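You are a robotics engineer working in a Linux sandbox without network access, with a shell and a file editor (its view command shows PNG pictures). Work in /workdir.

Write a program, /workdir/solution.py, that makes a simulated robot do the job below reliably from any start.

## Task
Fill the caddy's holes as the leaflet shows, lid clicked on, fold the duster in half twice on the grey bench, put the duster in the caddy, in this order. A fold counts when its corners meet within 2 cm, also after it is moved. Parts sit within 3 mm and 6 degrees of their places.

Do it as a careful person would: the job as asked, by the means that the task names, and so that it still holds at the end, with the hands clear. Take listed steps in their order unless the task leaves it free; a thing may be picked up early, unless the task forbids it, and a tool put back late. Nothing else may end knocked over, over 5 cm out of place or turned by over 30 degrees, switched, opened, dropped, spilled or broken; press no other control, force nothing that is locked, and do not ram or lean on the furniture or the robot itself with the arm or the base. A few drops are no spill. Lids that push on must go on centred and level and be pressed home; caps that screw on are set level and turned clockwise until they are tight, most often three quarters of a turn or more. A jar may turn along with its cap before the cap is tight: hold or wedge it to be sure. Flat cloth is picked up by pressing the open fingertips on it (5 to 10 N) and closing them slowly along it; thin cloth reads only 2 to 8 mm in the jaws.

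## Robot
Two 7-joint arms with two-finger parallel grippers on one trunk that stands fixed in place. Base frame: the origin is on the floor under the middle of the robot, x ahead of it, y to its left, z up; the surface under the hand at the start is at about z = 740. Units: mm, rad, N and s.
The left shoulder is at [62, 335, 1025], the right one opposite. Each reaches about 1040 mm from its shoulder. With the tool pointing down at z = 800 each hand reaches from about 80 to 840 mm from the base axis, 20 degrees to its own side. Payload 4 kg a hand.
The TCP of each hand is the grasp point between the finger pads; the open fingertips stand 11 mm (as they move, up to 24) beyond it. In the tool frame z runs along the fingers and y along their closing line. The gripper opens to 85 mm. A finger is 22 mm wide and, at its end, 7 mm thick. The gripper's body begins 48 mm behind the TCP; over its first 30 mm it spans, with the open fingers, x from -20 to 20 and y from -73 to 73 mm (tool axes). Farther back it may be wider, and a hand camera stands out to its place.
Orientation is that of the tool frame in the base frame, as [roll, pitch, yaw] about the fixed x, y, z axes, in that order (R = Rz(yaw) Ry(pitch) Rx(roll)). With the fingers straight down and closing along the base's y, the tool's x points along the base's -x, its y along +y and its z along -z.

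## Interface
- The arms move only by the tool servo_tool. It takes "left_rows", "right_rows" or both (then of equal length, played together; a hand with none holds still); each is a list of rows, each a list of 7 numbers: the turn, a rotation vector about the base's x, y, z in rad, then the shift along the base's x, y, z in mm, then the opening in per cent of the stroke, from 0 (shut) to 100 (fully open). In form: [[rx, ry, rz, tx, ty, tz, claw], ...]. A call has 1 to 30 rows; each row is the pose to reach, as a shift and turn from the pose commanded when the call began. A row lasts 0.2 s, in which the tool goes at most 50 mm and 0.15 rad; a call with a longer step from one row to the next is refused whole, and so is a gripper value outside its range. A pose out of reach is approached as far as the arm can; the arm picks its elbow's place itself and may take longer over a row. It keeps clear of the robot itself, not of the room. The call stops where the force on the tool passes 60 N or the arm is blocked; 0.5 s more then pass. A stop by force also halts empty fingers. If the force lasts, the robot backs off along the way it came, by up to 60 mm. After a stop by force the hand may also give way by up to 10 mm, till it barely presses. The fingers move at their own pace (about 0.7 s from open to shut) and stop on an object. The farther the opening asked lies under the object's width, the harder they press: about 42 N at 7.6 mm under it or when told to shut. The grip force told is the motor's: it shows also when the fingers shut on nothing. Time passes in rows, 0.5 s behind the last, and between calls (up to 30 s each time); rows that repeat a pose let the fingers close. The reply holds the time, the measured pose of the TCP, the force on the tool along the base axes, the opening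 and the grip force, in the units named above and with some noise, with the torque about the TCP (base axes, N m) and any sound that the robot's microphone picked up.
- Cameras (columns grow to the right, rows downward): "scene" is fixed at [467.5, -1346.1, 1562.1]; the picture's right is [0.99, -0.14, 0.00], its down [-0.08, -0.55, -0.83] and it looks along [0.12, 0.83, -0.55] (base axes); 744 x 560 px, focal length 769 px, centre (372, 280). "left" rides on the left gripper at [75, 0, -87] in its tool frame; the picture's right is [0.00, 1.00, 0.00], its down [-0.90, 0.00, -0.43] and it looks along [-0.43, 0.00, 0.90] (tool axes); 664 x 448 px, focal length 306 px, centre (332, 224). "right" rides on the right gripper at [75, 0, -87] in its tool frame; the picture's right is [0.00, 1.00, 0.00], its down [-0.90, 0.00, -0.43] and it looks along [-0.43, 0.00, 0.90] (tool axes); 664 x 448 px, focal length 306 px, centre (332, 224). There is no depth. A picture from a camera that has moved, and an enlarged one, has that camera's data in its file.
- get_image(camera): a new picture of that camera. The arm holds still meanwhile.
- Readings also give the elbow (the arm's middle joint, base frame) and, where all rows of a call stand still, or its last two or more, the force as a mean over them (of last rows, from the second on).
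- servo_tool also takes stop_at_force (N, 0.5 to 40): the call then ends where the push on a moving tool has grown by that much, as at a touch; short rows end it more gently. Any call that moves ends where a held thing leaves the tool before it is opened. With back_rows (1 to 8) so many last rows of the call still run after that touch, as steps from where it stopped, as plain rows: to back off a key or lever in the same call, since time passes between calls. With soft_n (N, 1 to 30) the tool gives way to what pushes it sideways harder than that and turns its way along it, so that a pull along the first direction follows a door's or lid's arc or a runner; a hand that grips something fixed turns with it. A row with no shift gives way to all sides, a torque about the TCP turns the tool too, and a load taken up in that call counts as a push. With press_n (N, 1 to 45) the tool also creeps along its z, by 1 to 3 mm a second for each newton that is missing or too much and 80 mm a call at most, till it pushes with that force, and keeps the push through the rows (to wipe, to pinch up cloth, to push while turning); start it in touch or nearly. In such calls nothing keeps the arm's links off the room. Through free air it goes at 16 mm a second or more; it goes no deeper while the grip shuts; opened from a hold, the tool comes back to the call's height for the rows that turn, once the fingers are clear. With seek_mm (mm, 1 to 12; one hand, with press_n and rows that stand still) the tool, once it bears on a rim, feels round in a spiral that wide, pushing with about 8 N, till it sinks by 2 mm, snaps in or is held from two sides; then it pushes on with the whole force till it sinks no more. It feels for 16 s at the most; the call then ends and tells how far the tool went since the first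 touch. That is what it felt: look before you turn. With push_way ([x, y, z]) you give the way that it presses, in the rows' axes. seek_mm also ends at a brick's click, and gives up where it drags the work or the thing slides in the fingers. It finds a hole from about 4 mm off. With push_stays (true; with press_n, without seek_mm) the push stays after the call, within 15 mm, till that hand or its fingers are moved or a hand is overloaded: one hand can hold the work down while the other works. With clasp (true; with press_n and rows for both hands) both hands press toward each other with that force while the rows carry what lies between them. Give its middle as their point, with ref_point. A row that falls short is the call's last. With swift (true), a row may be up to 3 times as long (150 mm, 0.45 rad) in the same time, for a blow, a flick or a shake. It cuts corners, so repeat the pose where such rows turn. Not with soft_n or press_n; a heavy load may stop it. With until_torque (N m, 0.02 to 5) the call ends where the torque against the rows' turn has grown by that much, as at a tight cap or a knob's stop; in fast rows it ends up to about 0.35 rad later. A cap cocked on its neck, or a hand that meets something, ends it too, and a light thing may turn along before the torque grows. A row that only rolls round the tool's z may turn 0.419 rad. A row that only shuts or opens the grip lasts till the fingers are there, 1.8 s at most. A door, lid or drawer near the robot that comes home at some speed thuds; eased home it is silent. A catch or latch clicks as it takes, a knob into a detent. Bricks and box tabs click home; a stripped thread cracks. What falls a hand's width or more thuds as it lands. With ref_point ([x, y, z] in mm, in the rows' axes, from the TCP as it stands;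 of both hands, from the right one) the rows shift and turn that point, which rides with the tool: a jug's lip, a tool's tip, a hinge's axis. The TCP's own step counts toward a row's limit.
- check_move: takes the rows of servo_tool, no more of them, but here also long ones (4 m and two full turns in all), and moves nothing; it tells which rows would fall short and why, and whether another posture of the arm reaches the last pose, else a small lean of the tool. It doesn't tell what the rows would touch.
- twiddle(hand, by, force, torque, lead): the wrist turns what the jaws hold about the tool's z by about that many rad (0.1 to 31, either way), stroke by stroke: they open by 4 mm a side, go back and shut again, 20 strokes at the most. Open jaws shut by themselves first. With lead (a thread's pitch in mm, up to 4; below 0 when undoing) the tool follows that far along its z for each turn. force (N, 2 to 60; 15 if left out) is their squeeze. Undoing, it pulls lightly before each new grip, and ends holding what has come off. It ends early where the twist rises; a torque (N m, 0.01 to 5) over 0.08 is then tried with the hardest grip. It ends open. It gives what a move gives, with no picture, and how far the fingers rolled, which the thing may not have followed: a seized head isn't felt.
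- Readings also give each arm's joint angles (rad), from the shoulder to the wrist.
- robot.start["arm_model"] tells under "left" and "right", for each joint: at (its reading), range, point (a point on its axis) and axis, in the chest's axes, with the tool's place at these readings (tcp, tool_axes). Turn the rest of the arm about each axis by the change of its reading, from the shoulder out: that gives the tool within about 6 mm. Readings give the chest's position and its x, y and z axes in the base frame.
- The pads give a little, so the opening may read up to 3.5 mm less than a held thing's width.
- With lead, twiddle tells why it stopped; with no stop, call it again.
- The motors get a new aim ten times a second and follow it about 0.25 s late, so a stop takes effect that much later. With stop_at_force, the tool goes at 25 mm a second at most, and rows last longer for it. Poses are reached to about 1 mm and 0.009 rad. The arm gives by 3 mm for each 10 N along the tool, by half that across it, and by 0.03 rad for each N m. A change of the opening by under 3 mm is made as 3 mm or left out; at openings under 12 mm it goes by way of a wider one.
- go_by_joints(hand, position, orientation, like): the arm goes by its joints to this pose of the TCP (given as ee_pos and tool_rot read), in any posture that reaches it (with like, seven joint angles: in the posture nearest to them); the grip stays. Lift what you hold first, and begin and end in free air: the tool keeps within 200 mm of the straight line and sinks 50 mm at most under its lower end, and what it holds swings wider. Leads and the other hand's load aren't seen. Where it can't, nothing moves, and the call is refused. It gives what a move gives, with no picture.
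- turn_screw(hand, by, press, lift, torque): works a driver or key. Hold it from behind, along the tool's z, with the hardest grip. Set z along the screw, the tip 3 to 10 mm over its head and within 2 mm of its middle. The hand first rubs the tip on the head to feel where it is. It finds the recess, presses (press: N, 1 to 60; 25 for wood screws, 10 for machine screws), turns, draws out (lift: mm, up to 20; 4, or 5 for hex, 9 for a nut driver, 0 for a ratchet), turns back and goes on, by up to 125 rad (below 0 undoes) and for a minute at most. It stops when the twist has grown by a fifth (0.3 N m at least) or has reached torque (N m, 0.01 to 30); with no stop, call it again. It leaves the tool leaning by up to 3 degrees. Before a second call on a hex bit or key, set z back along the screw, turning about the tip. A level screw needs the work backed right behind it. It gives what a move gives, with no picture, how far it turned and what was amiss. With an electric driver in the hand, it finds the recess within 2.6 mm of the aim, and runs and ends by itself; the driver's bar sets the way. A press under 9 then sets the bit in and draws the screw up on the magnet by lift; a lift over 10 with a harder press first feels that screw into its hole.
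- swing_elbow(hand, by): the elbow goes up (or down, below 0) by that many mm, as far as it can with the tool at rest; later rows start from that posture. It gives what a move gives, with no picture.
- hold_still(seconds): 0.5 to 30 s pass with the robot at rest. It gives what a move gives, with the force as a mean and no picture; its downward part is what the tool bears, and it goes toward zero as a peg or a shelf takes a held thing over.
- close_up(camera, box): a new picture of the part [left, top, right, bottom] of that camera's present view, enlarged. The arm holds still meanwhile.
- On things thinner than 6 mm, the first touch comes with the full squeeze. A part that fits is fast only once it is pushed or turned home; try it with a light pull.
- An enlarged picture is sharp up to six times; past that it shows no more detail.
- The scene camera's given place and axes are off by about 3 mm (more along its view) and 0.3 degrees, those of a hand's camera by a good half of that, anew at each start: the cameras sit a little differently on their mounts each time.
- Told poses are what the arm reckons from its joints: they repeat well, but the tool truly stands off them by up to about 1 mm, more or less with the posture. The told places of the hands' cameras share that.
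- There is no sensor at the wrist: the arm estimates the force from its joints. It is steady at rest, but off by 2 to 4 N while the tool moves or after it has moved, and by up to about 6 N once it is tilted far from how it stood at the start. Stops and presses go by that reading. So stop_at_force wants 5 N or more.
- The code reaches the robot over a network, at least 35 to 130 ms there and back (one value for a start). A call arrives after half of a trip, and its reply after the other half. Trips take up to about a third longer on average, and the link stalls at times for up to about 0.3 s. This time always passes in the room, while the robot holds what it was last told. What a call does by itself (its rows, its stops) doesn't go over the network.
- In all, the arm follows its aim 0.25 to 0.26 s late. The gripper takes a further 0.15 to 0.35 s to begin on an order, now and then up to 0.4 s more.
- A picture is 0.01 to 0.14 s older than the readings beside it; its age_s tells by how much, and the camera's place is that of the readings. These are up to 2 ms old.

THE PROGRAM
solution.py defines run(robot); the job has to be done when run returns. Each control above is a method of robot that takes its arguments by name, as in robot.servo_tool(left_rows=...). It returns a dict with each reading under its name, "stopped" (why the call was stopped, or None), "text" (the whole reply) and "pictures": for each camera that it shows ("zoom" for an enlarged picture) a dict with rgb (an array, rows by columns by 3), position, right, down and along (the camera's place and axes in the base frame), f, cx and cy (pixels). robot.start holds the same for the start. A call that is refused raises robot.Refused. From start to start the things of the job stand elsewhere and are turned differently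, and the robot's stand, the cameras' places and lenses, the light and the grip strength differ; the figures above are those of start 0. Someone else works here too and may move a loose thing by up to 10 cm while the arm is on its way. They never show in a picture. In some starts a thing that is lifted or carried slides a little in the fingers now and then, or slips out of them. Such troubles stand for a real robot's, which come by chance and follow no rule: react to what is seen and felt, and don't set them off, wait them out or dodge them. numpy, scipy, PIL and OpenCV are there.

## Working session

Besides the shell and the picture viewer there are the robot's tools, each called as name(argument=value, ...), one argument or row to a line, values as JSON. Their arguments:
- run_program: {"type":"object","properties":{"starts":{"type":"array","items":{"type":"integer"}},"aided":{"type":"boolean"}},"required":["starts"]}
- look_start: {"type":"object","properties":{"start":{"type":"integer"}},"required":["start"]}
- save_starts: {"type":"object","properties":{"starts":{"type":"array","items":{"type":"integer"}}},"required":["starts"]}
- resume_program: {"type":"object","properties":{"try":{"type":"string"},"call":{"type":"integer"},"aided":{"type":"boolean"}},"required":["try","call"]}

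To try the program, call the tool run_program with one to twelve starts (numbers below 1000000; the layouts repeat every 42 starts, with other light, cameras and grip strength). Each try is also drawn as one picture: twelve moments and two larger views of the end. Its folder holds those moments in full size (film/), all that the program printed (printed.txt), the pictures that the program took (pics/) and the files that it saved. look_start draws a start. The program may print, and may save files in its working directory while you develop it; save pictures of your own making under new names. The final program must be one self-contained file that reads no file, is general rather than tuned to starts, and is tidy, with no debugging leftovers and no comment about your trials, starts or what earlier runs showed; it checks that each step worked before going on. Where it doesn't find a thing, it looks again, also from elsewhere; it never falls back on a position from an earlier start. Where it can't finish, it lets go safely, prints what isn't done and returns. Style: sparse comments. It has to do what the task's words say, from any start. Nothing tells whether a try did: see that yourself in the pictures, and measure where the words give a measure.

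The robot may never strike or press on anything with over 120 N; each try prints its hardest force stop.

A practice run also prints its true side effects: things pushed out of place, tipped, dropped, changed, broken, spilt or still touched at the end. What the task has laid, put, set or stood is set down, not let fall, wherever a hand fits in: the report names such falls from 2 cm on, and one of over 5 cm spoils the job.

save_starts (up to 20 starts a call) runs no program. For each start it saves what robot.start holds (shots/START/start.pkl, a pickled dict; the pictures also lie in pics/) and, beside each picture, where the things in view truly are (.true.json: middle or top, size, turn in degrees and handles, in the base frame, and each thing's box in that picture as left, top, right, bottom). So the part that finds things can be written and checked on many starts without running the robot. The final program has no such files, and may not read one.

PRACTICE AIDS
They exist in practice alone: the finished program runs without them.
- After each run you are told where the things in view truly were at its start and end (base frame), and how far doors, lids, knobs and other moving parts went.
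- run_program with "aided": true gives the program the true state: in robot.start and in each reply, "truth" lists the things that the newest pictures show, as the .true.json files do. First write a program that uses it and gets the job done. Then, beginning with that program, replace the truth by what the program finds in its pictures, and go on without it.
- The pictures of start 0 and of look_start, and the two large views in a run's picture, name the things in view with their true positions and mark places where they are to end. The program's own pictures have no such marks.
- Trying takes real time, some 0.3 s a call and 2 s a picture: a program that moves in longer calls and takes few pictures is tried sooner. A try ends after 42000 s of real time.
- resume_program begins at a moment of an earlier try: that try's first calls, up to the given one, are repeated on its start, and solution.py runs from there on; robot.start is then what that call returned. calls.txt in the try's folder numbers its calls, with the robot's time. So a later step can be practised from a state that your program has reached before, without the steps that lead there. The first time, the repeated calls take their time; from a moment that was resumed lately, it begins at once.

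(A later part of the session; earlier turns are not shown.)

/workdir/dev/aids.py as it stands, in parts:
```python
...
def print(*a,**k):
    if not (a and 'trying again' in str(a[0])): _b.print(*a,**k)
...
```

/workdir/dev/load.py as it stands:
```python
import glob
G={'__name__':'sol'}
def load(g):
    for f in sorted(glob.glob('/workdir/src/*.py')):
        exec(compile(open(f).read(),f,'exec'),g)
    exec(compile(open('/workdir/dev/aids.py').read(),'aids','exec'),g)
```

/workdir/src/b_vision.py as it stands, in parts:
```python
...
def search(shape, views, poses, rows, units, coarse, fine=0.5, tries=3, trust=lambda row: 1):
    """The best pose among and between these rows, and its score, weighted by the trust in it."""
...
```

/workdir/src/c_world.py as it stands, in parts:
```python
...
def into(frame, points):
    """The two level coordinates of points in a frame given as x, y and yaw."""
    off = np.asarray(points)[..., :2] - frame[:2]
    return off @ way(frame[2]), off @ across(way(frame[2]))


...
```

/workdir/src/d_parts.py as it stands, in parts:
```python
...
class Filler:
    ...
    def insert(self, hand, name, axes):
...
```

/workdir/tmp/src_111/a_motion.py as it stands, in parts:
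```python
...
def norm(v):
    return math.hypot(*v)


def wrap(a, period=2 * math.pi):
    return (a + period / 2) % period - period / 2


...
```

View /workdir/tmp/a.png

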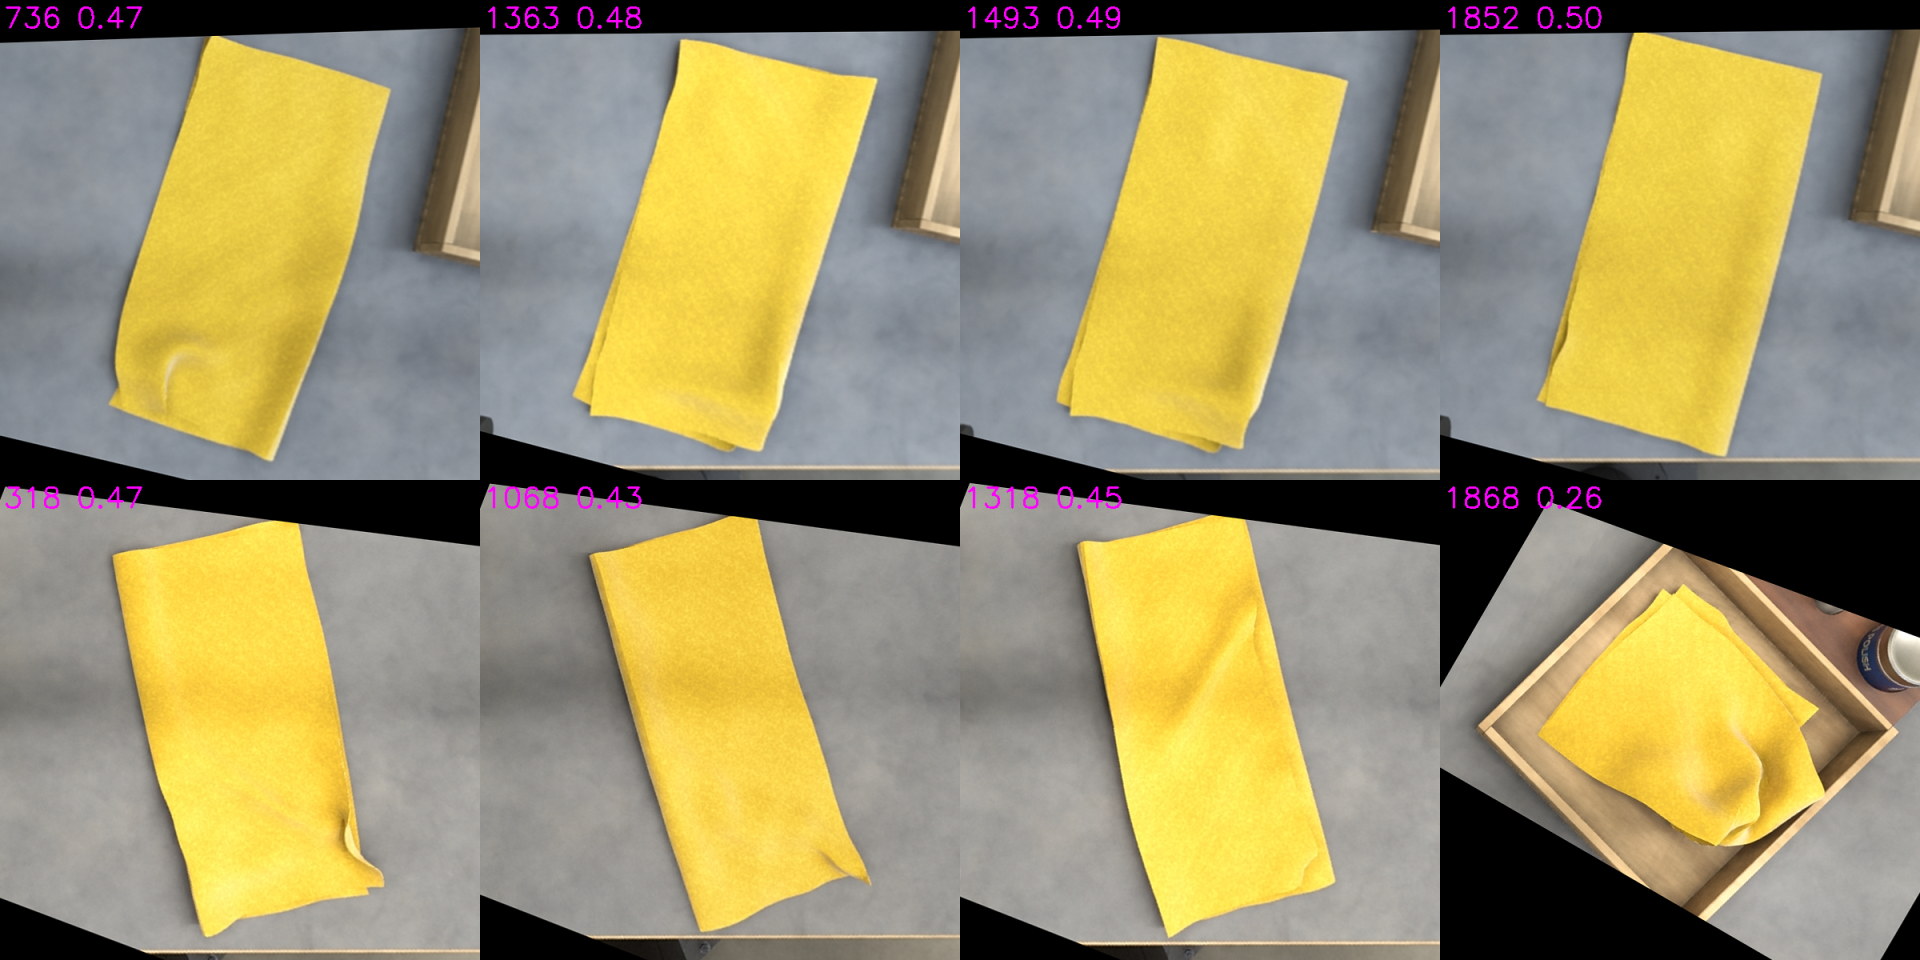

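```bash
cd /workdir
cat > tmp/c14.py <<'E'
import sys; sys.path.insert(0,'/workdir/tmp')
from q import *
import re,ast
rows=[];A=[]
for p in sorted(glob.glob('runs/*/notes.txt')):
    run=p.split('/')[1]
    if int(run[:3])<95: continue
    L=open(p).read().split('\n'); lay=int(run.split('start')[1])%42
    seq=[]
    for l in L:
        c=re.search(r'\] LOOK (\d) .*?(\[\[.*?\]\])',l)
        if c: seq.append([int(c[1]),np.array(ast.literal_eval(c[2]),float),'',None])
        elif seq and 'NOT NEAT' in l: seq[-1][2]='-'
        elif seq and 'SEEN' in l: seq[-1][3]=np.array(re.search(r'\[([-\d. ]+)\] 7',l)[1].split(),float)
    for i in range(len(seq)-1):
        if seq[i][0]==1 and seq[i+1][0]==2 and seq[i+1][3] is not None:
            k1,k2=seq[i][1],seq[i+1][1]; o=np.argsort(k1[:,0]); near,far=o[:2],o[2:]
            s=np.sign(wrap(seq[i+1][3][2])); d=(k2[near].mean(0)-k2[far].mean(0))[:2]*[1,s]
            g=lambda k:np.linalg.norm(k[:,None]-k,axis=2).max()
            t='%s %2d %+d g1 %2d %2d | f2 %5.1f %5.1f g%2d%1s'%(run[:4]+run[9:].rjust(3),lay,s,g(k1[near]),g(k1[far]),*d,g(k2),seq[i+1][2])
            e=[np.nan]*2
            for j in range(i+2,len(seq)):
                if seq[j][0]!=2: break
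                if seq[j][1][:,2].min()>744.5 and seq[j][3] is not None:
                    k3=seq[j][1]; yaw=seq[j][3][2]-s*math.pi/4; e=np.array(into(np.array([0,0,yaw]),k3[near].mean(0)-k3[far].mean(0)))*[1,s]
                    t+=' | tray %5.1f %5.1f g%2d%1s'%(*e,g(k3),seq[j][2]); break
            rows.append(t); A.append([s,*d,*e])
print('\n'.join(rows)); A=np.array(A)
for s in (1,-1): print(s,np.nanmedian(A[A[:,0]==s],0),np.nanstd(A[A[:,0]==s],0))
E
python3 tmp/c14.py; for f in tmp/src_09*/g_brink.py tmp/src_1*/g_brink.py; do echo -n "${f:8:3} "; grep -h -o 'corners\[hand\]\[0\] - DEPTH[^,]*' $f; done
```

```text
095_100 16 -1 g1 10  2 | f2  -6.0  -3.0 g 8  | tray  -7.0  -5.4 g11 
095_101 17 +1 g1 11  6 | f2  -7.0   0.5 g12  | tray  -8.6   1.3 g11 
095_105 21 -1 g1  6  4 | f2  -1.0   1.5 g 5  | tray   0.1   2.5 g 7 
095_ 25 25 +1 g1  7 10 | f2   1.5   1.5 g 7  | tray  -6.4   0.0 g15 
095_  3  3 -1 g1  9  8 | f2  -5.0  -0.0 g17  | tray  -3.6  -0.5 g15 
095_ 31 31 +1 g1 27  9 | f2   5.0  -5.5 g18  | tray   3.2  -0.4 g15 
095_ 32 32 -1 g1  3  3 | f2   0.5   0.5 g 7  | tray  -1.0  -0.2 g 7 
095_ 34 34 -1 g1  7  5 | f2  -4.5   2.0 g10  | tray  -2.0   2.3 g 8 
096_100 16 -1 g1  3  7 | f2  -0.5  -3.0 g12  | tray   0.5  -2.5 g12 
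096_105 21 -1 g1  3 19 | f2   6.5  -9.0 g14  | tray   4.0  -8.4 g12 
096_ 33 33 +1 g1  7  9 | f2   5.5  -2.5 g13  | tray  -2.8  -3.5 g14 
096_ 36 36 -1 g1  9  8 | f2  -2.0   8.5 g16  | tray  -5.5   7.6 g17 
097_213  3 -1 g1  2  7 | f2  -5.5   3.0 g13  | tray  -3.5   1.7 g11 
097_231 21 -1 g1  6  3 | f2  -1.0  -3.5 g 8  | tray  -0.9  -7.8 g16 
097_241 31 +1 g1  9 29 | f2 -10.5  15.5 g37 
097_243 33 +1 g1  3 12 | f2   2.0   2.0 g 8  | tray  -3.9   2.2 g11 
103_105 21 -1 g1  6  4 | f2   0.5  -0.5 g11  | tray  -0.9  -1.3 g10 
104_434 14 +1 g1  3  3 | f2   3.0   1.0 g 7  | tray  -0.2  -0.7 g 7 
104_436 16 -1 g1  2  9 | f2  -4.0   1.0 g13  | tray  -4.5  -0.6 g16 
104_437 17 +1 g1  7  1 | f2  -3.0  -1.0 g 8  | tray  -5.5  -0.5 g11 
104_455 35 -1 g1  9  9 | f2  -2.0   1.0 g 6  | tray  -2.6  -5.1 g14 
105_462  0 -1 g1  3  7 | f2   3.5   0.5 g10  | tray   1.1  -3.3 g11 
105_464  2 +1 g1  4 39 | f2  11.0  13.0 g43 
105_466  4 +1 g1  3  2 | f2  -1.5   1.5 g 8  | tray  -7.2  -2.1 g13 
105_469  7 -1 g1  3  2 | f2  -4.0   1.5 g 7  | tray  -1.9  -0.8 g 6 
105_470  8 -1 g1  3  7 | f2   2.0  -4.0 g 9  | tray  -1.4  -9.0 g13 
105_477 15 +1 g1 11  6 | f2   5.0  -2.0 g10  | tray   0.3  -0.6 g11 
105_480 18 -1 g1  2  3 | f2  -1.0   1.5 g 7  | tray  -2.7  -1.4 g 7 
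105_486 24 +1 g1  8  2 | f2   3.0   0.0 g 7  | tray   0.4  -2.0 g 7 
105_488 26 -1 g1 13  4 | f2   2.5  -3.5 g16  | tray  -1.2 -15.0 g21 
105_493 31 +1 g1  7  8 | f2   0.0   1.5 g 9  | tray  -2.7   2.0 g11 
105_495 33 +1 g1  2 13 | f2  10.0  -2.5 g13  | tray   1.5  -2.6 g 8 
110_547  1 +1 g1 11  4 | f2  -0.5  -1.5 g 9  | tray  -1.4   1.7 g10 
110_549  3 -1 g1  5  3 | f2   2.5  -2.5 g 9  | tray   0.4  -7.4 g16 
110_564 18 -1 g1  4  9 | f2   1.5   0.5 g10  | tray   1.1  -0.1 g11 
110_585 39 -1 g1  5  1 | f2   1.0  -2.0 g 7  | tray   0.7  -4.2 g 8 
110_591  3 -1 g1  4 14 | f2  -1.0   1.5 g 5  | tray  -3.4  -1.1 g 8 
110_597  9 +1 g1  9  2 | f2   1.0  -3.0 g 9  | tray  -0.2  -3.5 g11 
110_606 18 +1 g1 10  3 | f2  -1.0   2.5 g13  | tray  -6.2   3.6 g14 
110_627 39 -1 g1  6  2 | f2   1.0  -2.5 g10  | tray   0.0  -2.5 g 8 
1 [ 1.   1.5  0.5 -2.7 -0.5] [0.  5.2 5.2 3.4 2.1]
-1 [-1.  -1.   0.5 -1.2 -1.4] [0.  3.1 3.3 2.4 4.7]
094 corners[hand][0] - DEPTH - 11
096 corners[hand][0] - DEPTH - 11
097 corners[hand][0] - DEPTH - 11
101 corners[hand][0] - DEPTH - 11
104 corners[hand][0] - DEPTH - 11
105 corners[hand][0] - DEPTH - 11
110 corners[hand][0] - DEPTH - 11
111 corners[hand][0] - DEPTH - 11
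```

```bash
cd /workdir && cat src/h_duster.py
```

```text
OPENING = 62.0
WHOLE = CLOTH - 14
MOST_EARS = 12
Pass = collections.namedtuple("Pass", "cost spots start goal")


class Duster:
    """Spreads the duster, folds it and puts it away. An edge is a frame whose yaw points off the cloth."""

    def __init__(self, place):
        self.place, self.rig, self.hands = place, place.rig, Hands(place)
        self.middle = place.heap.mean(0) if len(place.heap) else place.bench[:2] - [150, 0]
        place.heap = place.heap[:0]
        self.folds = self.scoops = self.setbacks = self.ears = 0
        self.tried, self.released, self.balked, self.balked_folds = [], [], [], []
        self.hold, self.narrowed, self.open_way = {}, False, 0.0
        self.brink = Brink(self.hands)
        self.square = cheapest(self.squares())[1]
        self.far_edge = ahead(self.square, HALF - 32)

    def squares(self):
        """Places to spread the duster on near the wide lane, with their costs."""
        for aside in range(-40, 41, 10):
            square = np.array([max(self.brink.x + 30, 290) + HALF, self.brink.wide.y + aside, 0.0])
            room = self.place.room_on_bench(out_of(square, lattice(np.linspace(40 - HALF, HALF - 20, 9), np.linspace(-HALF, HALF, 9)))).min()
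            yield abs(aside) / 60 + (max(0, 50 - room) / 30) ** 2, square

    def lookout(self, hand, point):
        options, over = [], np.clip(point, (375, -450), (math.inf, min(self.place.bench[1] + BENCH_HALF[1] - 120, 400)))
        for back, height in itertools.product(np.arange(-280, 500, 40), (440, 380, 320)):
            camera = at(over + [-30, 170 * SIDE[hand]], BENCH_Z + height)
            camera[:2] -= back * unit((camera - SHOULDER[hand])[:2])
            sight = unit(at(point, BENCH_Z) - camera)
            axes = turn(np.cross(-UP, sight)) @ tool_axes(bearing(camera - SHOULDER[hand]) / 2, 0.2)
            pos = camera - axes @ CAMERA_AT
            options.append((abs(back) / 100 - height / 100 + 30 * max(strain(hand, pos, axes) - 0.7, 0), pos, axes))
        return cheapest(options)[1:]

    def seek(self):
        place = self.place
        for middle in [place.bench[:2] + [x, y] for x in (-200, 20) for y in (0, 380, -380)]:
            with contextlib.suppress(Failed):
                return Outline([place.overlook(middle)], middle)
        raise Failed("the duster was not found")

    def level(self):
        return float(self.place.ground(self.middle)) + CLOTH_Z - BENCH_Z

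    def look(self):
        """The duster's outline in two wide views and in two close ones."""
        for _ in range(3):
            aim = self.middle
            try:
                self.hands.go({hand: self.lookout(hand, aim) for hand in HANDS}, STROKE)
            except Failed:
                self.middle = (aim + self.square[:2]) / 2
                raise
            try:
                outline = Outline([self.place.picture(hand) for hand in HANDS], aim)
            except Failed:
                outline = self.seek()
            self.middle = outline.middle
            if outline.whole and norm(outline.middle - aim) < 70 or norm(outline.middle - aim) < 20:
                break
        self.brink.sight_rim(outline.views)
        radius, z = np.linalg.norm(outline.points - self.middle, axis=1).max() + 15, self.level()
        close = Outline([self.rig.peer(hand, at(self.middle, z), radius) for hand in HANDS], self.middle, z)
        cnote(self, "LOOK %d area %.2f" % (self.folds, close.area / CLOTH ** 2))
        self.place.check_caddy([view.without([], outline.points) for view in outline.views])
        return outline, close

    def doubt(self, tip):
        return tip.doubt + 0.7 * sum(norm(tip.point - spot) < 55 for spot in self.tried)

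    def passes(self, cost, first, second):
        """The ways to lay the duster out from pinches at two spots."""
        for hands, flip in ((HANDS[::-1], 0), (HANDS, math.pi)):
            start = at((first + second) / 2, wrap(bearing(second - first) - math.pi / 2 + flip))
            if abs(start[2]) < 1.9:
                yield Pass(cost + 0.1 * start[2] ** 2, dict(zip(hands, (first, second))), start, self.far_edge)

    def corner_pairs(self, outline, tips, shortest=160):
        """Passes that take the duster by what may be neighbouring corners."""
        for first, second in itertools.permutations(tips, 2):
            chord = norm(second.point - first.point)
            edge = at((first.point + second.point) / 2, bearing(second.point - first.point) - math.pi / 2)
            beyond = into(edge, outline.points)[0]
            if chord < shortest or beyond.max() > 30 - beyond.min():
                continue
            skew = abs(wrap(first.outward - edge[2] + math.pi / 4)) + abs(wrap(second.outward - edge[2] - math.pi / 4))
            again = sum(any(norm(tip.point - spot) < 80 for spot in self.released) for tip in (first, second))
            cost = self.doubt(first) + self.doubt(second) + 0.4 * skew + max(0, 280 - chord) / 22 + beyond.max() / 50
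            cost += 4 * (chord > CLOTH + 15) + 7 * (again == 2) + 2.5 * again * outline.lies_open
            yield from self.passes(cost, corner_spot(first, edge[2]), corner_spot(second, edge[2]))

    def choose(self, passes, weight=0.25):
        """The cheapest of these passes that the hands can make, with its plan in place of its spots."""
        best, self.hands.opening = Pass(math.inf, None, None, None), OPENING
        for one in sorted(passes, key=lambda one: one.cost):
            if one.cost < best.cost:
                effort, plan = self.hands.plan(one.spots, {hand: moved(spot, one.start, one.goal) for hand, spot in one.spots.items()})
                balks = sum(norm(one.spots[hand][:2] - spot[:2]) < 45 for hand, spot in self.balked if hand in one.spots)
                best = cheapest([best, one._replace(cost=one.cost + weight * effort + balks, spots=plan)])
        return best

    def take(self, chosen):
        """Pinches the duster up; two hands draw together a little as they do."""
        hands, plan = self.hands, chosen.spots
        if plan is None:
            raise Failed("no hand gets at the duster")
        note("PASS", "".join(h[0] for h in plan), chosen.cost, 0, [tipinfo(self.rig, s[0]) for s in plan.values()], "|", chosen.start, chosen.goal)
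        self.tried = self.tried[-4:] + [spot[:2] for spot, _ in plan.values()]
        self.balked += [(hand, spot) for hand, (spot, _) in plan.items()]
        hands.go(hands.over(plan, 70), hands.opening)
        middle = np.mean([spot[:2] for spot, _ in plan.values()], 0)
        hands.pinch(plan, {hand: 6 * unit(middle - spot[:2]) for hand, (spot, _) in plan.items()})
        cnote(self, "lifted")
        self.balked, self.hold, self.narrowed = [], {}, False
        for hand in hands.shut():
            roll = self.rig.roll(hand) + chosen.goal[2] - chosen.start[2]
            self.hold[hand] = moved(hands.spot(hand), chosen.start, np.zeros(3)) - (roll - np.clip(roll, -2.4, 2.4)) * UP

    def stops(self, frame, *steps):
        """The stops for the held edge at these distances ahead of a frame and heights."""
        return [(height, {hand: moved(spot, np.zeros(3), ahead(frame, by)) for hand, spot in self.hold.items()}) for by, height in steps]

    def hoist(self, start, goal, top, first=1.0):
        """Lifts the held cloth clear and brings it to the goal, turning it nearer to there where room is short."""
        shares = (0, first), (0.25, 1), (0.5, 1), (0.75, 1), (1, 1)
        turns = [start + at(shift, 0) for shift in ((0, 0), (goal - start) / 2, self.square - start, goal - start)]
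        self.hands.sweep([[self.stops(one + t * (goal - one), (0, share * top))[0] for t, share in shares] for one in turns])

    def trails(self, edge, span, *steps):
        """Lists of stops for the held edge with the hands so far apart, or else aside and closer."""
        line = self.hold["left"][:2] - self.hold["right"][:2]
        for width, aside in itertools.product((span, min(span, 260), min(span, 200)), (0, 40, -40)):
            wider = turn(edge[2] * UP) @ at((width - norm(line)) / 2 * unit(line), 0)
            for farthest in (0, -45):
                yield [(height, {hand: spot + SIDE[hand] * wider for hand, spot in spots.items()})
                       for height, spots in self.stops(edge + [0, aside, 0], *[(min(by, farthest), height) for by, height in steps])]

    def spread(self, start, goal, slack=False):
        """Hangs the held duster, takes up any slack between the hands and trails it over the bench's front edge."""
        hands, span = self.hands, self.hands.span() - 6
        front, top = max(self.brink.x - 35, PLATE_EDGE + 28) - goal[0], 305 if self.brink.is_tight() else 330
        with contextlib.suppress(Slipped):
            self.hoist(start, ahead(goal, -200), 335, 0.6)
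            span = hands.stretch(380) if slack else span
            note("span", span)
            cnote(self, "hanging")
            over_edge = self.trails(goal, span, (front, top), (front, 140), (front + 170, 70))
            on_bench = self.trails(goal, span, (-307, 305), (-227, 250))
            hands.sweep(itertools.chain(over_edge, on_bench), 110)
        with contextlib.suppress(Slipped):
            hands.sweep(self.trails(goal, span, (-22, 45), (0, 32)), 100, spares=(30, 0))
        self.middle, self.tried, self.released = self.square[:2], [], []

    def diagonal(self, hand):
        return ahead(at(self.square, SIDE[hand] * math.pi / 4), 200)

    def trail_alone(self, hand):
        """Hangs the duster from one hand and trails it along a diagonal of its place."""
        spot, goal = self.hands.spot(hand), self.diagonal(hand)
        self.hold = {hand: (spot[2] - goal[2]) * UP}
        self.place.park(OTHER[hand])
        self.hoist(at((spot[:2] + self.middle) / 2, goal[2]), ahead(goal, -370), 415)
        self.hands.sweep([self.stops(goal, (-370, 395), (-22 - back, 45), (-back, 32)) for back in (0, 40, 80)], 110)
        self.middle, self.tried, self.released = self.square[:2], [], []

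    def set_down(self, hands):
        self.released += [self.hands.tip(hand)[:2] for hand in hands]
        self.hands.release(hands, FORWARD, 10)

    def regrips(self, tips, hand):
        """Passes in which a hand takes a corner that has trailed freely, while the other hand keeps its hold."""
        kept = self.hands.spot(OTHER[hand])
        for tip in tips:
            line = tip.point - kept[:2]
            spot = corner_spot(tip, bearing(line) + math.copysign(math.pi / 2, wrap(tip.outward - bearing(line))))
            start = at((spot + kept) / 2, wrap(bearing(SIDE[hand] * (spot - kept)) - math.pi / 2))
            if norm(line) > 170 and line[0] < -70 and abs(start[2]) < 1.9:
                cost = tip.doubt + max(255 - norm(line), norm(line) - 290, 0) / 50 + max(0, abs(wrap(tip.outward - math.pi)) - 0.9)
                yield Pass(cost, {hand: spot}, start, self.far_edge)

    def hand_over_hand(self, chosen, keeper):
        """Makes a pass, and more of them with one hand keeping its hold, until the duster lies open or shows a whole edge.

        The hands take turns, but a fresh grip on a clean corner is kept for a second pass.
        """
        self.take(chosen)
        fresh = False
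        for passes_left in range(6, -1, -1):
            free, alone = OTHER[keeper], len(self.hands.shut()) == 1
            if alone:
                dev_say("L")
                self.trail_alone(keeper)
            else:
                self.spread(at((chosen.start[:2] + self.middle) / 2, chosen.start[2]), chosen.goal, slack=True)
                keeper, free = (keeper, free) if self.rig.width(keeper) > 0.5 else (free, keeper)
                self.set_down([free])
            with contextlib.suppress(Failed):
                self.hands.sweep([[(32, {keeper: self.hands.spot(keeper)})]], tilt=np.array([0, 0.3 * SIDE[free]]))
            self.hands.check_hold([keeper])
            self.hands.go({free: self.lookout(free, self.middle)}, STROKE)
            outline = Outline([self.place.picture(free)], self.middle)
            dev_glance(self, outline, free)
            tips = [tip for tip in outline.tips() if norm(tip.point - self.hands.tip(keeper)[:2]) > 120]
            chosen, self.middle = self.choose(self.regrips(tips, free)), outline.middle
            if not passes_left or outline.lies_open or any(one.cost < 3.3 for one in self.corner_pairs(outline, tips, WHOLE)):
                break
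            if chosen.cost < (7 if alone else 4.5):
                self.take(chosen)
                fresh = not (fresh and chosen.cost < 3.5 and outline.area > 0.35 * CLOTH ** 2)
                keeper = free if fresh else keeper
                dev_say("k%d" % (1 + fresh))
            elif alone or passes_left < 3 or outline.area > 0.31 * CLOTH ** 2:
                break
        self.set_down([keeper])

    def lay_out(self, outline, preferred=()):
        """Takes the duster up with both hands, in a preferred pass or where it promises most, and spreads it."""
        tips, chosen = outline.tips(), self.choose(preferred)
        if chosen.spots is None:
            chosen = self.choose(self.corner_pairs(outline, tips))
        if chosen.cost > 14:
            return self.fetch(tips)
        dev_say("C")
        doubts = {hand: min(tip.doubt + norm(tip.point - spot[:2]) / 20 for tip in tips) for hand, (spot, _) in chosen.spots.items()}
        self.hand_over_hand(chosen, min(HANDS, key=doubts.get))

    def single_passes(self, tips):
        for tip, hand in itertools.product(tips, HANDS):
            goal = self.diagonal(hand)
            for more, spot in [(0, diagonal_spot(tip))] + [(0.5, corner_spot(tip, tip.outward + side)) for side in (-1, 1)]:
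                yield Pass(self.doubt(tip) + more, {hand: spot}, at(spot, goal[2]), goal)

    def fetch(self, tips):
        """Takes the duster up by one of these corners, and spreads it."""
        chosen = self.choose(self.single_passes(tips))
        self.hand_over_hand(chosen, min(chosen.spots or HANDS))

    def near_corners(self, outline):
        """The corners of an edge that lies straight and flat along the bench's front, if there is one, and its length."""
        for left, right in itertools.permutations(outline.tips(), 2):
            line = left.point - right.point
            skew = abs(wrap(left.outward - bearing(line) - math.pi / 4)) + abs(wrap(right.outward - bearing(line) - 3 * math.pi / 4))
            if abs(wrap(bearing(line) - math.pi / 2)) < 0.35 and 205 < norm(line) < CLOTH + 11 and skew < 0.6:
                note("near edge", norm(line), left.doubt, right.doubt, skew, tipinfo(self.rig, left.point), tipinfo(self.rig, right.point))
                if max(left.doubt, right.doubt) < 2.2 and norm((left.point + right.point) / 2 - ahead(self.square, -HALF)[:2]) < 120:
                    return {"left": left.point, "right": right.point}, norm(line)
        return None, 0.0

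    def near_ears(self, outline):
        """The turned-in corners at the near edge, if the duster lies flat."""
        left, right = (outline.points[np.argmax(outline.points @ [-1, SIDE[hand]])] for hand in HANDS)
        edge, length = at((left + right) / 2, bearing(left - right) + math.pi / 2), norm(left - right)
        is_edge = outline.area > 0.66 * CLOTH ** 2 and -55 < length - CLOTH < 11 and abs(outline.depth(edge)) < 25
        return list(outline.dog_ears(corners_of(edge, length))) if is_edge and self.ears <= MOST_EARS else []

    def open_out(self, wide, close):
        """Folds the duster if it lies ready for that, or else frees a corner or a side of it or lays it out anew.

        A side that is turned in only falls open at the bottom, and pinching turns the held edge in. So a narrowed
        duster is first smoothed from the faces of its near edge, if the hands fit there, and then hung by a side.
        """
        (corners, length), ears = self.near_corners(wide), self.near_ears(close)
        width = CLOTH if length > WHOLE - 8 else length + 4
        is_flat, hands_fit = length > WHOLE or length > 0 and wide.lies_open, width > 250 and any(self.brink.lanes(width))
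        sideways = self.setbacks < 3 and (self.narrowed and length < CLOTH - 8 or is_flat and not hands_fit)
        is_ready = is_flat and hands_fit and not sideways and not ears
        self.scoops, self.ears = self.scoops + 1 if is_ready and self.scoops < 3 else 0, self.ears + bool(ears)
        if sideways:
            dev_say("TURN")
            pairs = self.corner_pairs(wide, wide.tips(), 270 if self.narrowed else length)
            self.lay_out(wide, [one for one in pairs if abs(one.start[2]) > 1])
        elif ears and self.ears % 3 and ears[0][0] > self.brink.x + 15:
            dev_say("N")
            self.hands.nip(ahead(ears[0], 4 * (self.ears % 3) - 13) + QUARTER)
        elif self.scoops:
            self.take_by_faces(corners, width)
        else:
            self.lay_out(wide)

    def take_by_faces(self, corners, width):
        """Takes the near corners at the bench's edge, and folds the duster if the whole edge lies between them."""
        hands, brink = self.hands, self.brink
        brink.face_to_face(width)
        self.middle, self.released = np.array([brink.x + 130, brink.lane.y]), []
        self.narrowed = brink.take_edge(corners, 200) < CLOTH - 10
        start = ahead(at((hands.tip("left") + hands.tip("right")) / 2, 0), 60)
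        self.hold = {hand: np.array([0, hands.span() / 2, -math.pi / 2]) * SIDE[hand] for hand in HANDS}
        self.narrowed and dev_say("NARROW")
        (self.smooth if self.narrowed else self.fold)(start)

    def smooth(self, start):
        self.spread(start, ahead(self.square, HALF + 10))
        self.set_down(HANDS)

    def side_edges(self):
        """Places for the open edge of the doubled duster that leave one end of it to the bench's front, with their costs."""
        brink = self.brink
        for back, aside, yaw, side in itertools.product((15, 60), range(-120, 121, 60), (-0.25, 0, 0.25), (1, -1)):
            strip = ahead(np.array([brink.x + back + 100 * abs(yaw), brink.narrow.y + aside, yaw]), HALF)
            edge = ahead(strip + side * QUARTER, HALF / 2)
            room = self.place.room_on_bench(out_of(edge, lattice(np.linspace(-HALF, 65, 4), np.linspace(-HALF, HALF, 5)))).min()
            shear = max(0, abs(aside + 300 * yaw) - 45)
            cost = back / 200 + abs(aside) / 200 + shear / 25 + 3 * abs(yaw) + (max(0, 14 - room) / 14) ** 2
            cost += 9 * (cost > 4 or room < -14) + sum(norm((edge - other) * [1, 1, 100]) < 20 for other in self.balked_folds)
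            forward, stops = way(edge[2]), self.stops(edge, (55, CLOTH - 6), (-190, 180), (-DEPTH, 9))
            for (height, spots), hand in itertools.product(stops, HANDS) if cost < 9 else ():
                effort, (pos, axes) = carrying(hand, spots[hand], height, -0.3 * forward * (height < 100))
                cost += effort / 2 + max(0, 10 - self.place.clearance(posed_arm(hand, pos, axes, 26))) / 4
                cost += 5 * max(0, abs(axes[:2, 2] @ forward + 0.25) - 0.25) * (height < 100)
            yield cost, edge

    def fold(self, start):
        """Hangs the held duster, trails its lower half onto the bench and lays the held corners on the others."""
        hands, brink = self.hands, self.brink
        edge = cheapest(self.side_edges())[1]
        note("X fold", edge, 1)
        self.balked_folds.append(edge)
        self.hoist(start, ahead(edge, 55), CLOTH + 19)
        cnote(self, "hang")
        hands.sweep([self.stops(edge, (55, CLOTH - 6), (25, CLOTH - 56), (-130, 200), (-182, 180), (-170, 132))], 90)
        self.middle, forward = ahead(edge, -HALF / 2)[:2], way(edge[2])
        cnote(self, "trailed")
        ends, ears = [], []
        for hand, corner in zip(HANDS[::-1], corners_of(edge, CLOTH)):
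            with contextlib.suppress(Failed):
                outline = brink.sight(hand, corner, CLOTH_Z, 90)
                ends.append(outline.corner(corner, 60))
                ears += outline.dog_ears([corner])
        note("far", *ends, *[np.array(into(edge, end)) for end in ends])
        if len(ends) < 2 or (ears or into(edge, ends)[0].min() < -27) and self.ears <= MOST_EARS:
            dev_say("EAR")
            self.ears += 3 - self.ears % 3
            self.balked_folds.pop()
            return self.smooth(ahead(edge, -170))
        lower = at(np.mean(ends, 0), edge[2] + wrap(bearing(ends[1] - ends[0]) - math.pi / 2 - edge[2]))
        hands.sweep([self.stops(lower, (-105, 108), (-55, 58), (-DEPTH - 3, 9))], 70, -0.3 * forward)
        self.folds, self.open_way, self.ears = 1, edge[2], 0
        self.balked_folds.pop()
        dev_held(hands)
        hands.release(HANDS, forward, DEPTH)

    def fold_again(self, corners, length):
        open_side = nearer_hand(way(self.open_way))
        with self.brink.side_by_side():
            self.middle = np.array([self.brink.x + 110, self.brink.narrow.y])
            self.brink.take_edge(corners, length, OTHER[open_side])
            self.brink.lay_on(length, open_side)
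            self.folds, self.open_way = 2, SIDE[open_side] * math.pi / 4

    def tray_routes(self, stands):
        """Ways to trail the hanging packet over a wall into the tray, as (cost, stand, direction, poses)."""
        tray = out_of(self.place.caddy, TRAY_MIDDLE)
        steps = [(-190, 270, 0), (-190, 228, 0), (-140, 200, 0), (-60, 125, -0.1), (35, 50, -0.3), (102 - CORNER_DEPTH, 18, -0.4)]
        for stand, quarter, face in itertools.product(stands, (0.5, 1.5, 2.5, 3.5), (0, math.pi)):
            cost, hand, _, slant = stand
            upright = turn(face * UP) @ leaning(-SIDE[hand] * math.pi / 2, (0, slant))
            yaw, poses = self.place.caddy[2] + quarter * math.pi / 2, []
            for forward, height, wanted in steps:
                tip, options = at(tray + forward * way(yaw), CADDY_FLOOR + height), []
                for tilt in np.arange(-0.5, 0.51, 0.1):
                    axes = turn(yaw * UP) @ rolled(upright, tilt)
                    pos = tip - fingertip(2) * axes[:, 2]
                    effort = max(strain(hand, pos + at(more * way(yaw), more), axes) for more in (0, 35))
                    options.append((abs(tilt - wanted) + 2 * effort ** 6, pos, axes))
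                more, *pose = cheapest(options)
                cost += more / 2 + max(0, 12 - self.place.clearance(posed_arm(hand, *pose, 26))) / 3
                poses.append(tuple(pose))
            hem = out_of(at(tray, yaw), lattice((-210,), (-80, 0, 80), (TRAY_TOP + 10, TRAY_TOP + 150)))
            cost += max(0, 15 - self.place.leaflet_distance(hem).min()) / 5
            yield cost + 4.5 * (face == 0) + 3 * (quarter < 2), stand, way(yaw), poses

    def stow(self, corner):
        """Takes the folded duster by its open corner and lays it in the tray."""
        place, brink, rig = self.place, self.brink, self.rig
        place.seek_caddy()
        stand, direction, poses = cheapest(self.tray_routes([cheapest(brink.corner_stands(hand)) for hand in HANDS]))[1:]
        hand, y, slant = stand[1:]
        note("X stow", hand, slant, direction, poses[0][1][:2, 1] @ direction, y, stand[0], wrap(bearing(direction) - place.caddy[2]))
        brink.present(corner, y)
        self.middle, self.open_way = np.array([brink.x + 80, y]), math.pi
        cnote(self, "drawn")
        brink.take_corner(hand, y, slant)
        self.folds = 0
        cnote(self, "hang")
        zoom_scene(rig, self.hands.tip(hand) - 90 * UP, 130)
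        below = (self.hands.tip(hand) + lattice((0,), (-50, 0, 50), (-170, -110, -50)) - rig.pos(hand)) @ rig.axes(hand)
        for _ in range(3):
            place.travel(hand, *poses[0], load=np.c_[below, np.full(len(below), 25)])
            planned = place.caddy
            if not place.find_caddy([place.picture(hand)]):
                place.find_caddy([place.picture("scene")])
            if norm((place.caddy - planned)[:2]) < 6:
                break
            direction, poses = cheapest(self.tray_routes([stand]))[2:]
        self.middle = out_of(place.caddy, TRAY_MIDDLE)
        rig.follow({hand: poses[1:]}, speed=70)
        zoom_scene(rig, at(self.middle, 760), 130)
        self.hands.release([hand], direction, CORNER_DEPTH - 10, 10)
        self.folds, self.open_way = 2, bearing(direction)
        place.unwind(hand)

    def corners_meet(self, corner):
        """Looks closely, and twice if in doubt, whether the layers' corners lie together."""
        z, aim, gaps = self.level(), ahead(corner, -17), []
        for slant in (0.55, 0.25):
            with contextlib.suppress(Failed):
                self.place.overlook(aim, 230, slant=-slant * way(corner[2]))
            gaps.append(corner_gap(self.rig.peer(nearer_hand(aim), at(aim, z), 55), corner, z))
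            dev_gap(self, corner, z, gaps[-1])
            if np.mean(gaps) < 16.6:
                return True
        return False

    def is_neat(self, outline, size, corners):
        """Whether the duster has the shape that its folds should give it, with its corners together."""
        if self.folds == 0 or np.abs(size - 1.025 * np.array([CLOTH / self.folds, HALF])).max() > 9.5:
            return False
        return outline.area > (0.975 - 0.03 * self.folds) * size.prod() and all(map(self.corners_meet, corners))

    def unfold(self, outline, loose, in_tray):
        """Opens the duster again by its top layer, pinching well inside the loose corners."""
        inner = [Tip(ahead(corner, -28)[:2], corner[2], 1.0, 0) for corner in loose if self.folds and outline.depth(ahead(corner, -50)) > 10]
        self.folds, self.tried, self.released = 0, self.tried if self.folds == 0 else [], []
        if in_tray or len(inner) == len(loose) == 1:
            self.fetch(inner + [tip._replace(doubt=tip.doubt + 2) for tip in outline.tips()])
        else:
            self.lay_out(outline, self.corner_pairs(outline, inner))

    def advance(self):
        """Looks at the duster and takes it one step on, or back if the last one went wrong; tells whether it is put away."""
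        wide, close = self.look()
        frame, size = close.box(0.0)
        in_tray = self.place.ground(frame) != BENCH_Z
        corners = [at(out_of(frame, size / 2 * signs), frame[2] + bearing(signs)) for signs in lattice((-1, 1), (-1, 1))]
        loose = sorted(corners, key=lambda corner: abs(wrap(corner[2] - self.open_way)))[:3 - self.folds]
        dev_neat(self, close, frame, size)
        if self.folds == 0 and not in_tray:
            self.open_out(wide, close)
        elif self.setbacks > 4 or not self.is_neat(close, size, loose):
            note("NOT NEAT")
            self.unfold(wide, loose, in_tray)
        elif self.folds == 1:
            near = corners_of(ahead(frame + [0, 0, math.pi], size[0] / 2), size[1])
            self.fold_again({hand: close.corner(corner, 60) for hand, corner in zip(HANDS, near)}, size[0])
        elif not in_tray:
            self.stow(at(close.corner(loose[0], 40), loose[0][2]))
        else:
            return True
        return False

    def put_away(self):
        for _ in range(100):
            try:
                if self.advance():
                    return
                self.setbacks = 0
            except Failed as trouble:
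                print(f"{trouble}; trying again")
                dev_trouble(self, trouble)
                self.setbacks += 1
                self.hands.let_go(self.square[:2])
        raise Failed("the duster could not be folded and put away")
```

```bash
cd /workdir && cat tmp/stub_trail.py; cat tmp/exp.txt; cat dev/ed.py; cat dev/build.py; cat tmp/m1.py; wc src/*
```

```text
import os; os.environ['OPENBLAS_NUM_THREADS']='1'
import sys; sys.path.insert(0,'/workdir/dev')
import load; load.load(globals())
del print
PATHS={'old':[(55, CLOTH - 6), (25, CLOTH - 56), (-130, 200), (-182, 180), (-170, 132)],
       'new':[(55, CLOTH - 4), (-25, CLOTH - 30), (-90, CLOTH - 62), (-140, 212), (-182, 180), (-170, 132)]}
def run(robot):
    import glob
    src,edge,seq=eval(open('/workdir/tmp/exp.txt').read())
    d=_pickle.load(open('/workdir/runs/%s/cp_filled.pkl'%src,'rb'))
    r=Rig(robot); r.mount,r.cast,r.lens=d['mount'],d['cast'],d['lens']; r.claw=dict.fromkeys(HANDS,0)
    p=Workplace(r); p.__dict__.update(d['place']); _RIG[0]=r
    D=Duster(p); edge=np.array(edge); H=D.hands
    D.hold={h:np.array([0,H.span()/2,-math.pi/2])*SIDE[h] for h in HANDS}
    def say(t):
        k=corners(r); k=k[np.argsort(k[:,2])[:2]]; u,v=into(edge,k); o=np.argsort(v); print(t,np.c_[u,v,k[:,2]-740][o].astype(int).tolist(),end=' ')
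    for name in seq:
        if name=='rev':
            H.sweep([D.stops(edge,(-180,CLOTH+19),(-170,CLOTH-4),(-90,CLOTH-30),(-25,CLOTH-62),(25,212),(55,190),(55,260),(55,CLOTH+19))],110); continue
        say(name)
        H.sweep([D.stops(edge,*PATHS[name])],90)
        for hand,corner in zip(HANDS[::-1],corners_of(edge,CLOTH)): r.peer(hand,at(corner,CLOTH_Z),150)
        say('->'); print(int(_time.time()-_T0))
        H.sweep([D.stops(edge,(-120,250),(-40,CLOTH+19),(55,CLOTH+19))],130)
        zoom_scene(r,at(edge,900),230)
'110_start547',(430.4,97,math.pi/2-.25),['old','new','rev','new','rev','old']
def sub(f,a,b,n=1):
    import glob
    if len(f)==1: f=glob.glob('/workdir/src/%s_*.py'%f)[0]
    s=open(f).read(); assert a in s,(f,a); open(f,'w').write(s.replace(a,b,n))
def between(f,a,b,new):
    import glob
    if len(f)==1: f=glob.glob('/workdir/src/%s_*.py'%f)[0]
    s=open(f).read(); i=s.index(a); j=s.index(b,i) if b else len(s); open(f,'w').write(s[:i]+new+s[j:])
import glob,re,ast,sys
head='''"""Fills the caddy, then spreads the duster, folds it in half twice and lays it in the caddy's tray."""\n'''
parts=[]
for f in sorted(glob.glob('/workdir/src/*.py')):
    L=[l for l in open(f).read().rstrip('\n').split('\n') if not re.match(r'\s*(note|cnote|zoom_scene|dev_\w+)\(',l) and ' and note(' not in l and ' and dev_' not in l]
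    parts.append('\n'.join(L)+'\n')
s=head+'\n\n'.join(parts)
tree=ast.parse(s)
assert not re.search(r'note\(|truth|dev_|tipinfo|RNG|open\(|zoom_scene',s)
names=re.findall(r'\w+',s)
import collections; C=collections.Counter(names)
for n in ast.walk(tree):
    if isinstance(n,(ast.FunctionDef,ast.ClassDef)) and C[n.name]<2 and n.name not in('run',): print('unused',n.name)
    if isinstance(n,ast.FunctionDef):
        st={x.id for x in ast.walk(n) if isinstance(x,ast.Name) and isinstance(x.ctx,ast.Store)}|{a.arg for a in n.args.args}
        ld={x.id for x in ast.walk(n) if isinstance(x,ast.Name) and isinstance(x.ctx,ast.Load)}
        if st-ld-{'_','self'}: print('unused local',n.name,st-ld-{'_','self'})
for n in tree.body:
    if isinstance(n,ast.Assign):
        for x in ast.walk(n.targets[0]):
            if isinstance(x,ast.Name) and C[x.id]<2: print('unused const',x.id)
import builtins
defined={x.id for x in ast.walk(tree) if isinstance(x,ast.Name) and isinstance(x.ctx,ast.Store)}|{x.arg for x in ast.walk(tree) if isinstance(x,ast.arg)}|{x.name for x in ast.walk(tree) if isinstance(x,(ast.FunctionDef,ast.ClassDef,ast.ExceptHandler))}|{(a.asname or a.name) for x in ast.walk(tree) if isinstance(x,(ast.Import,ast.ImportFrom)) for a in x.names}|set(dir(builtins))
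print('undefined',{x.id for x in ast.walk(tree) if isinstance(x,ast.Name)}-defined)
top=[n.name for n in tree.body if isinstance(n,(ast.FunctionDef,ast.ClassDef))]+[x.id for n in tree.body if isinstance(n,ast.Assign) for x in ast.walk(n.targets[0]) if isinstance(x,ast.Name)]
print('twice',[k for k,v in collections.Counter(top).items() if v>1])
open(sys.argv[1] if len(sys.argv)>1 else '/workdir/tmp/built.py','w').write(s); print(len(s.split('\n')),'lines, longest',max(map(len,s.split('\n'))))
import sys; sys.path.insert(0,'/workdir/dev')
from mock import *
import time
env.dev_glance=env.dev_held=lambda *a:None
BX=[0]
class FO:
    def __init__(s,p): s.points=np.array([[BX[0]-24,p[1]+k] for k in range(-60,60,4)])
    def corner(s,c,w): return c[:2]
    def dog_ears(s,c): return EARS
EARS=[]
def one(s):
    t0=time.time(); p,d=setup(s); stage='lay'; t1=time.time()-t0; b=d.brink; r=p.rig.robot; W=[]; J=[]
    BX[0]=b.x; b.sight=lambda h,p,*a:FO(p)
    def nx(): W.append(r.worst); r.worst=0; J.append(getattr(r,'j1',9)); r.j1=9; d.hands.go({hand: d.lookout(hand, d.middle) for hand in HANDS}, STROKE)
    EARS.clear()
    try:
        o=outline_of(rect(d.square,156,156)); d.middle=d.square[:2]; nx(); tri=outline_of(out_of(d.far_edge,[(20,220),(-200,0),(20,-220)])); rope=outline_of(rect(d.far_edge,30,150)); lone=lambda:outline_of(out_of(d.diagonal(d.hands.shut()[0]),[(30,0),(-300,60),(-380,0),(-300,-60)])); kite=lambda:outline_of(out_of(d.far_edge,[(20,140*SIDE[d.hands.shut()[0]]),(-255,110*SIDE[d.hands.shut()[0]]),(-200,-20*SIDE[d.hands.shut()[0]]),(20,-50*SIDE[d.hands.shut()[0]])])); nar=outline_of(rect(ahead(d.far_edge,-120),137,137)); Q=[rope,lone,kite,nar,o]; env.Outline=lambda *a:Q.pop(0)() if callable(Q[0]) else Q.pop(0); d.hands.stretch=lambda m:(330 if len(Q)>3 else 260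); d.lay_out(o); assert len(Q)==1,len(Q); stage='narrow'; nx(); d.open_out(nar,nar); assert d.narrowed; nx(); stage='turn'; tall=outline_of(rect(d.square+[20,0,0],156,137)); n0=len(LOG); d.open_out(tall,tall); assert not Q,len(Q); TP=[l.split('|')[1][:22]+l[7:13] for l in LOG[n0:] if l.startswith('PASS')]; nx()
        stage='ear'; EARS.append(1); d.open_out(o,o); EARS.clear(); nx(); stage='nip'
        for c in corners_of(ahead(d.square,-HALF+30)+[0,0,math.pi],300): d.hands.nip(c+QUARTER); nx()
        stage='fold1'; d.open_out(o,o); assert d.folds; stage='fold2'; nx()
        d.fold_again({h:d.middle+[-156,78*SIDE[h]] for h in HANDS},312); stage='stow'; nx()
        b.sight=lambda h,p,*a:FO(p); d.stow(np.array([b.x+165,b.narrow.y+78*np.sign(d.open_way),d.open_way])); stage='ok %s'%TP; nx()
    except (Failed,AssertionError) as e: import traceback; stage+=' '+' '.join('%s:%d'%(f.name,f.lineno) for f in traceback.extract_tb(e.__traceback__)[2:])+str([l for l in LOG if l[:6]=='X fold'][-1:])+' '+' | '.join([l for l in LOG if 'FAULT' in l or 'ROUTE' in l][-2:])
    X=[l[7:] for l in LOG if l.startswith('X')][1:]
    L=lambda l:'%.1f y%d t%.2f s%s'%(l.cost,l.y,l.tilt,','.join('%.2f'%a[1,2] for a in l.upright.values()))
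    return '%d E%d y%d %s %s w%s'%(s,b.x,b.narrow.y,'j1 %.2f:%d'%(min(J[1:]+[9]),np.argmin(J[1:]+[9])),stage,np.array(W[1:]))+''.join('@  '+l for l in LOG if l.startswith('HARD') and len(sys.argv)>1)
if __name__=='__main__':
    import multiprocessing as mp
    for r in mp.Pool(2).imap(one,[int(a) for a in sys.argv[1:]] or range(42)): print('\n'.join(' '.join(l.split())[:260] for l in r.split('@')))
   317   1640  13163 src/a_motion.py
   405   2750  20945 src/b_vision.py
   420   2608  21687 src/c_world.py
   552   3428  29292 src/d_parts.py
   115    870   7411 src/e_outline.py
   271   1807  14492 src/f_cloth.py
   286   2130  17427 src/g_brink.py
   466   3240  27602 src/h_duster.py
    28     81    862 src/i_run.py
  2860  18554 152881 total
```

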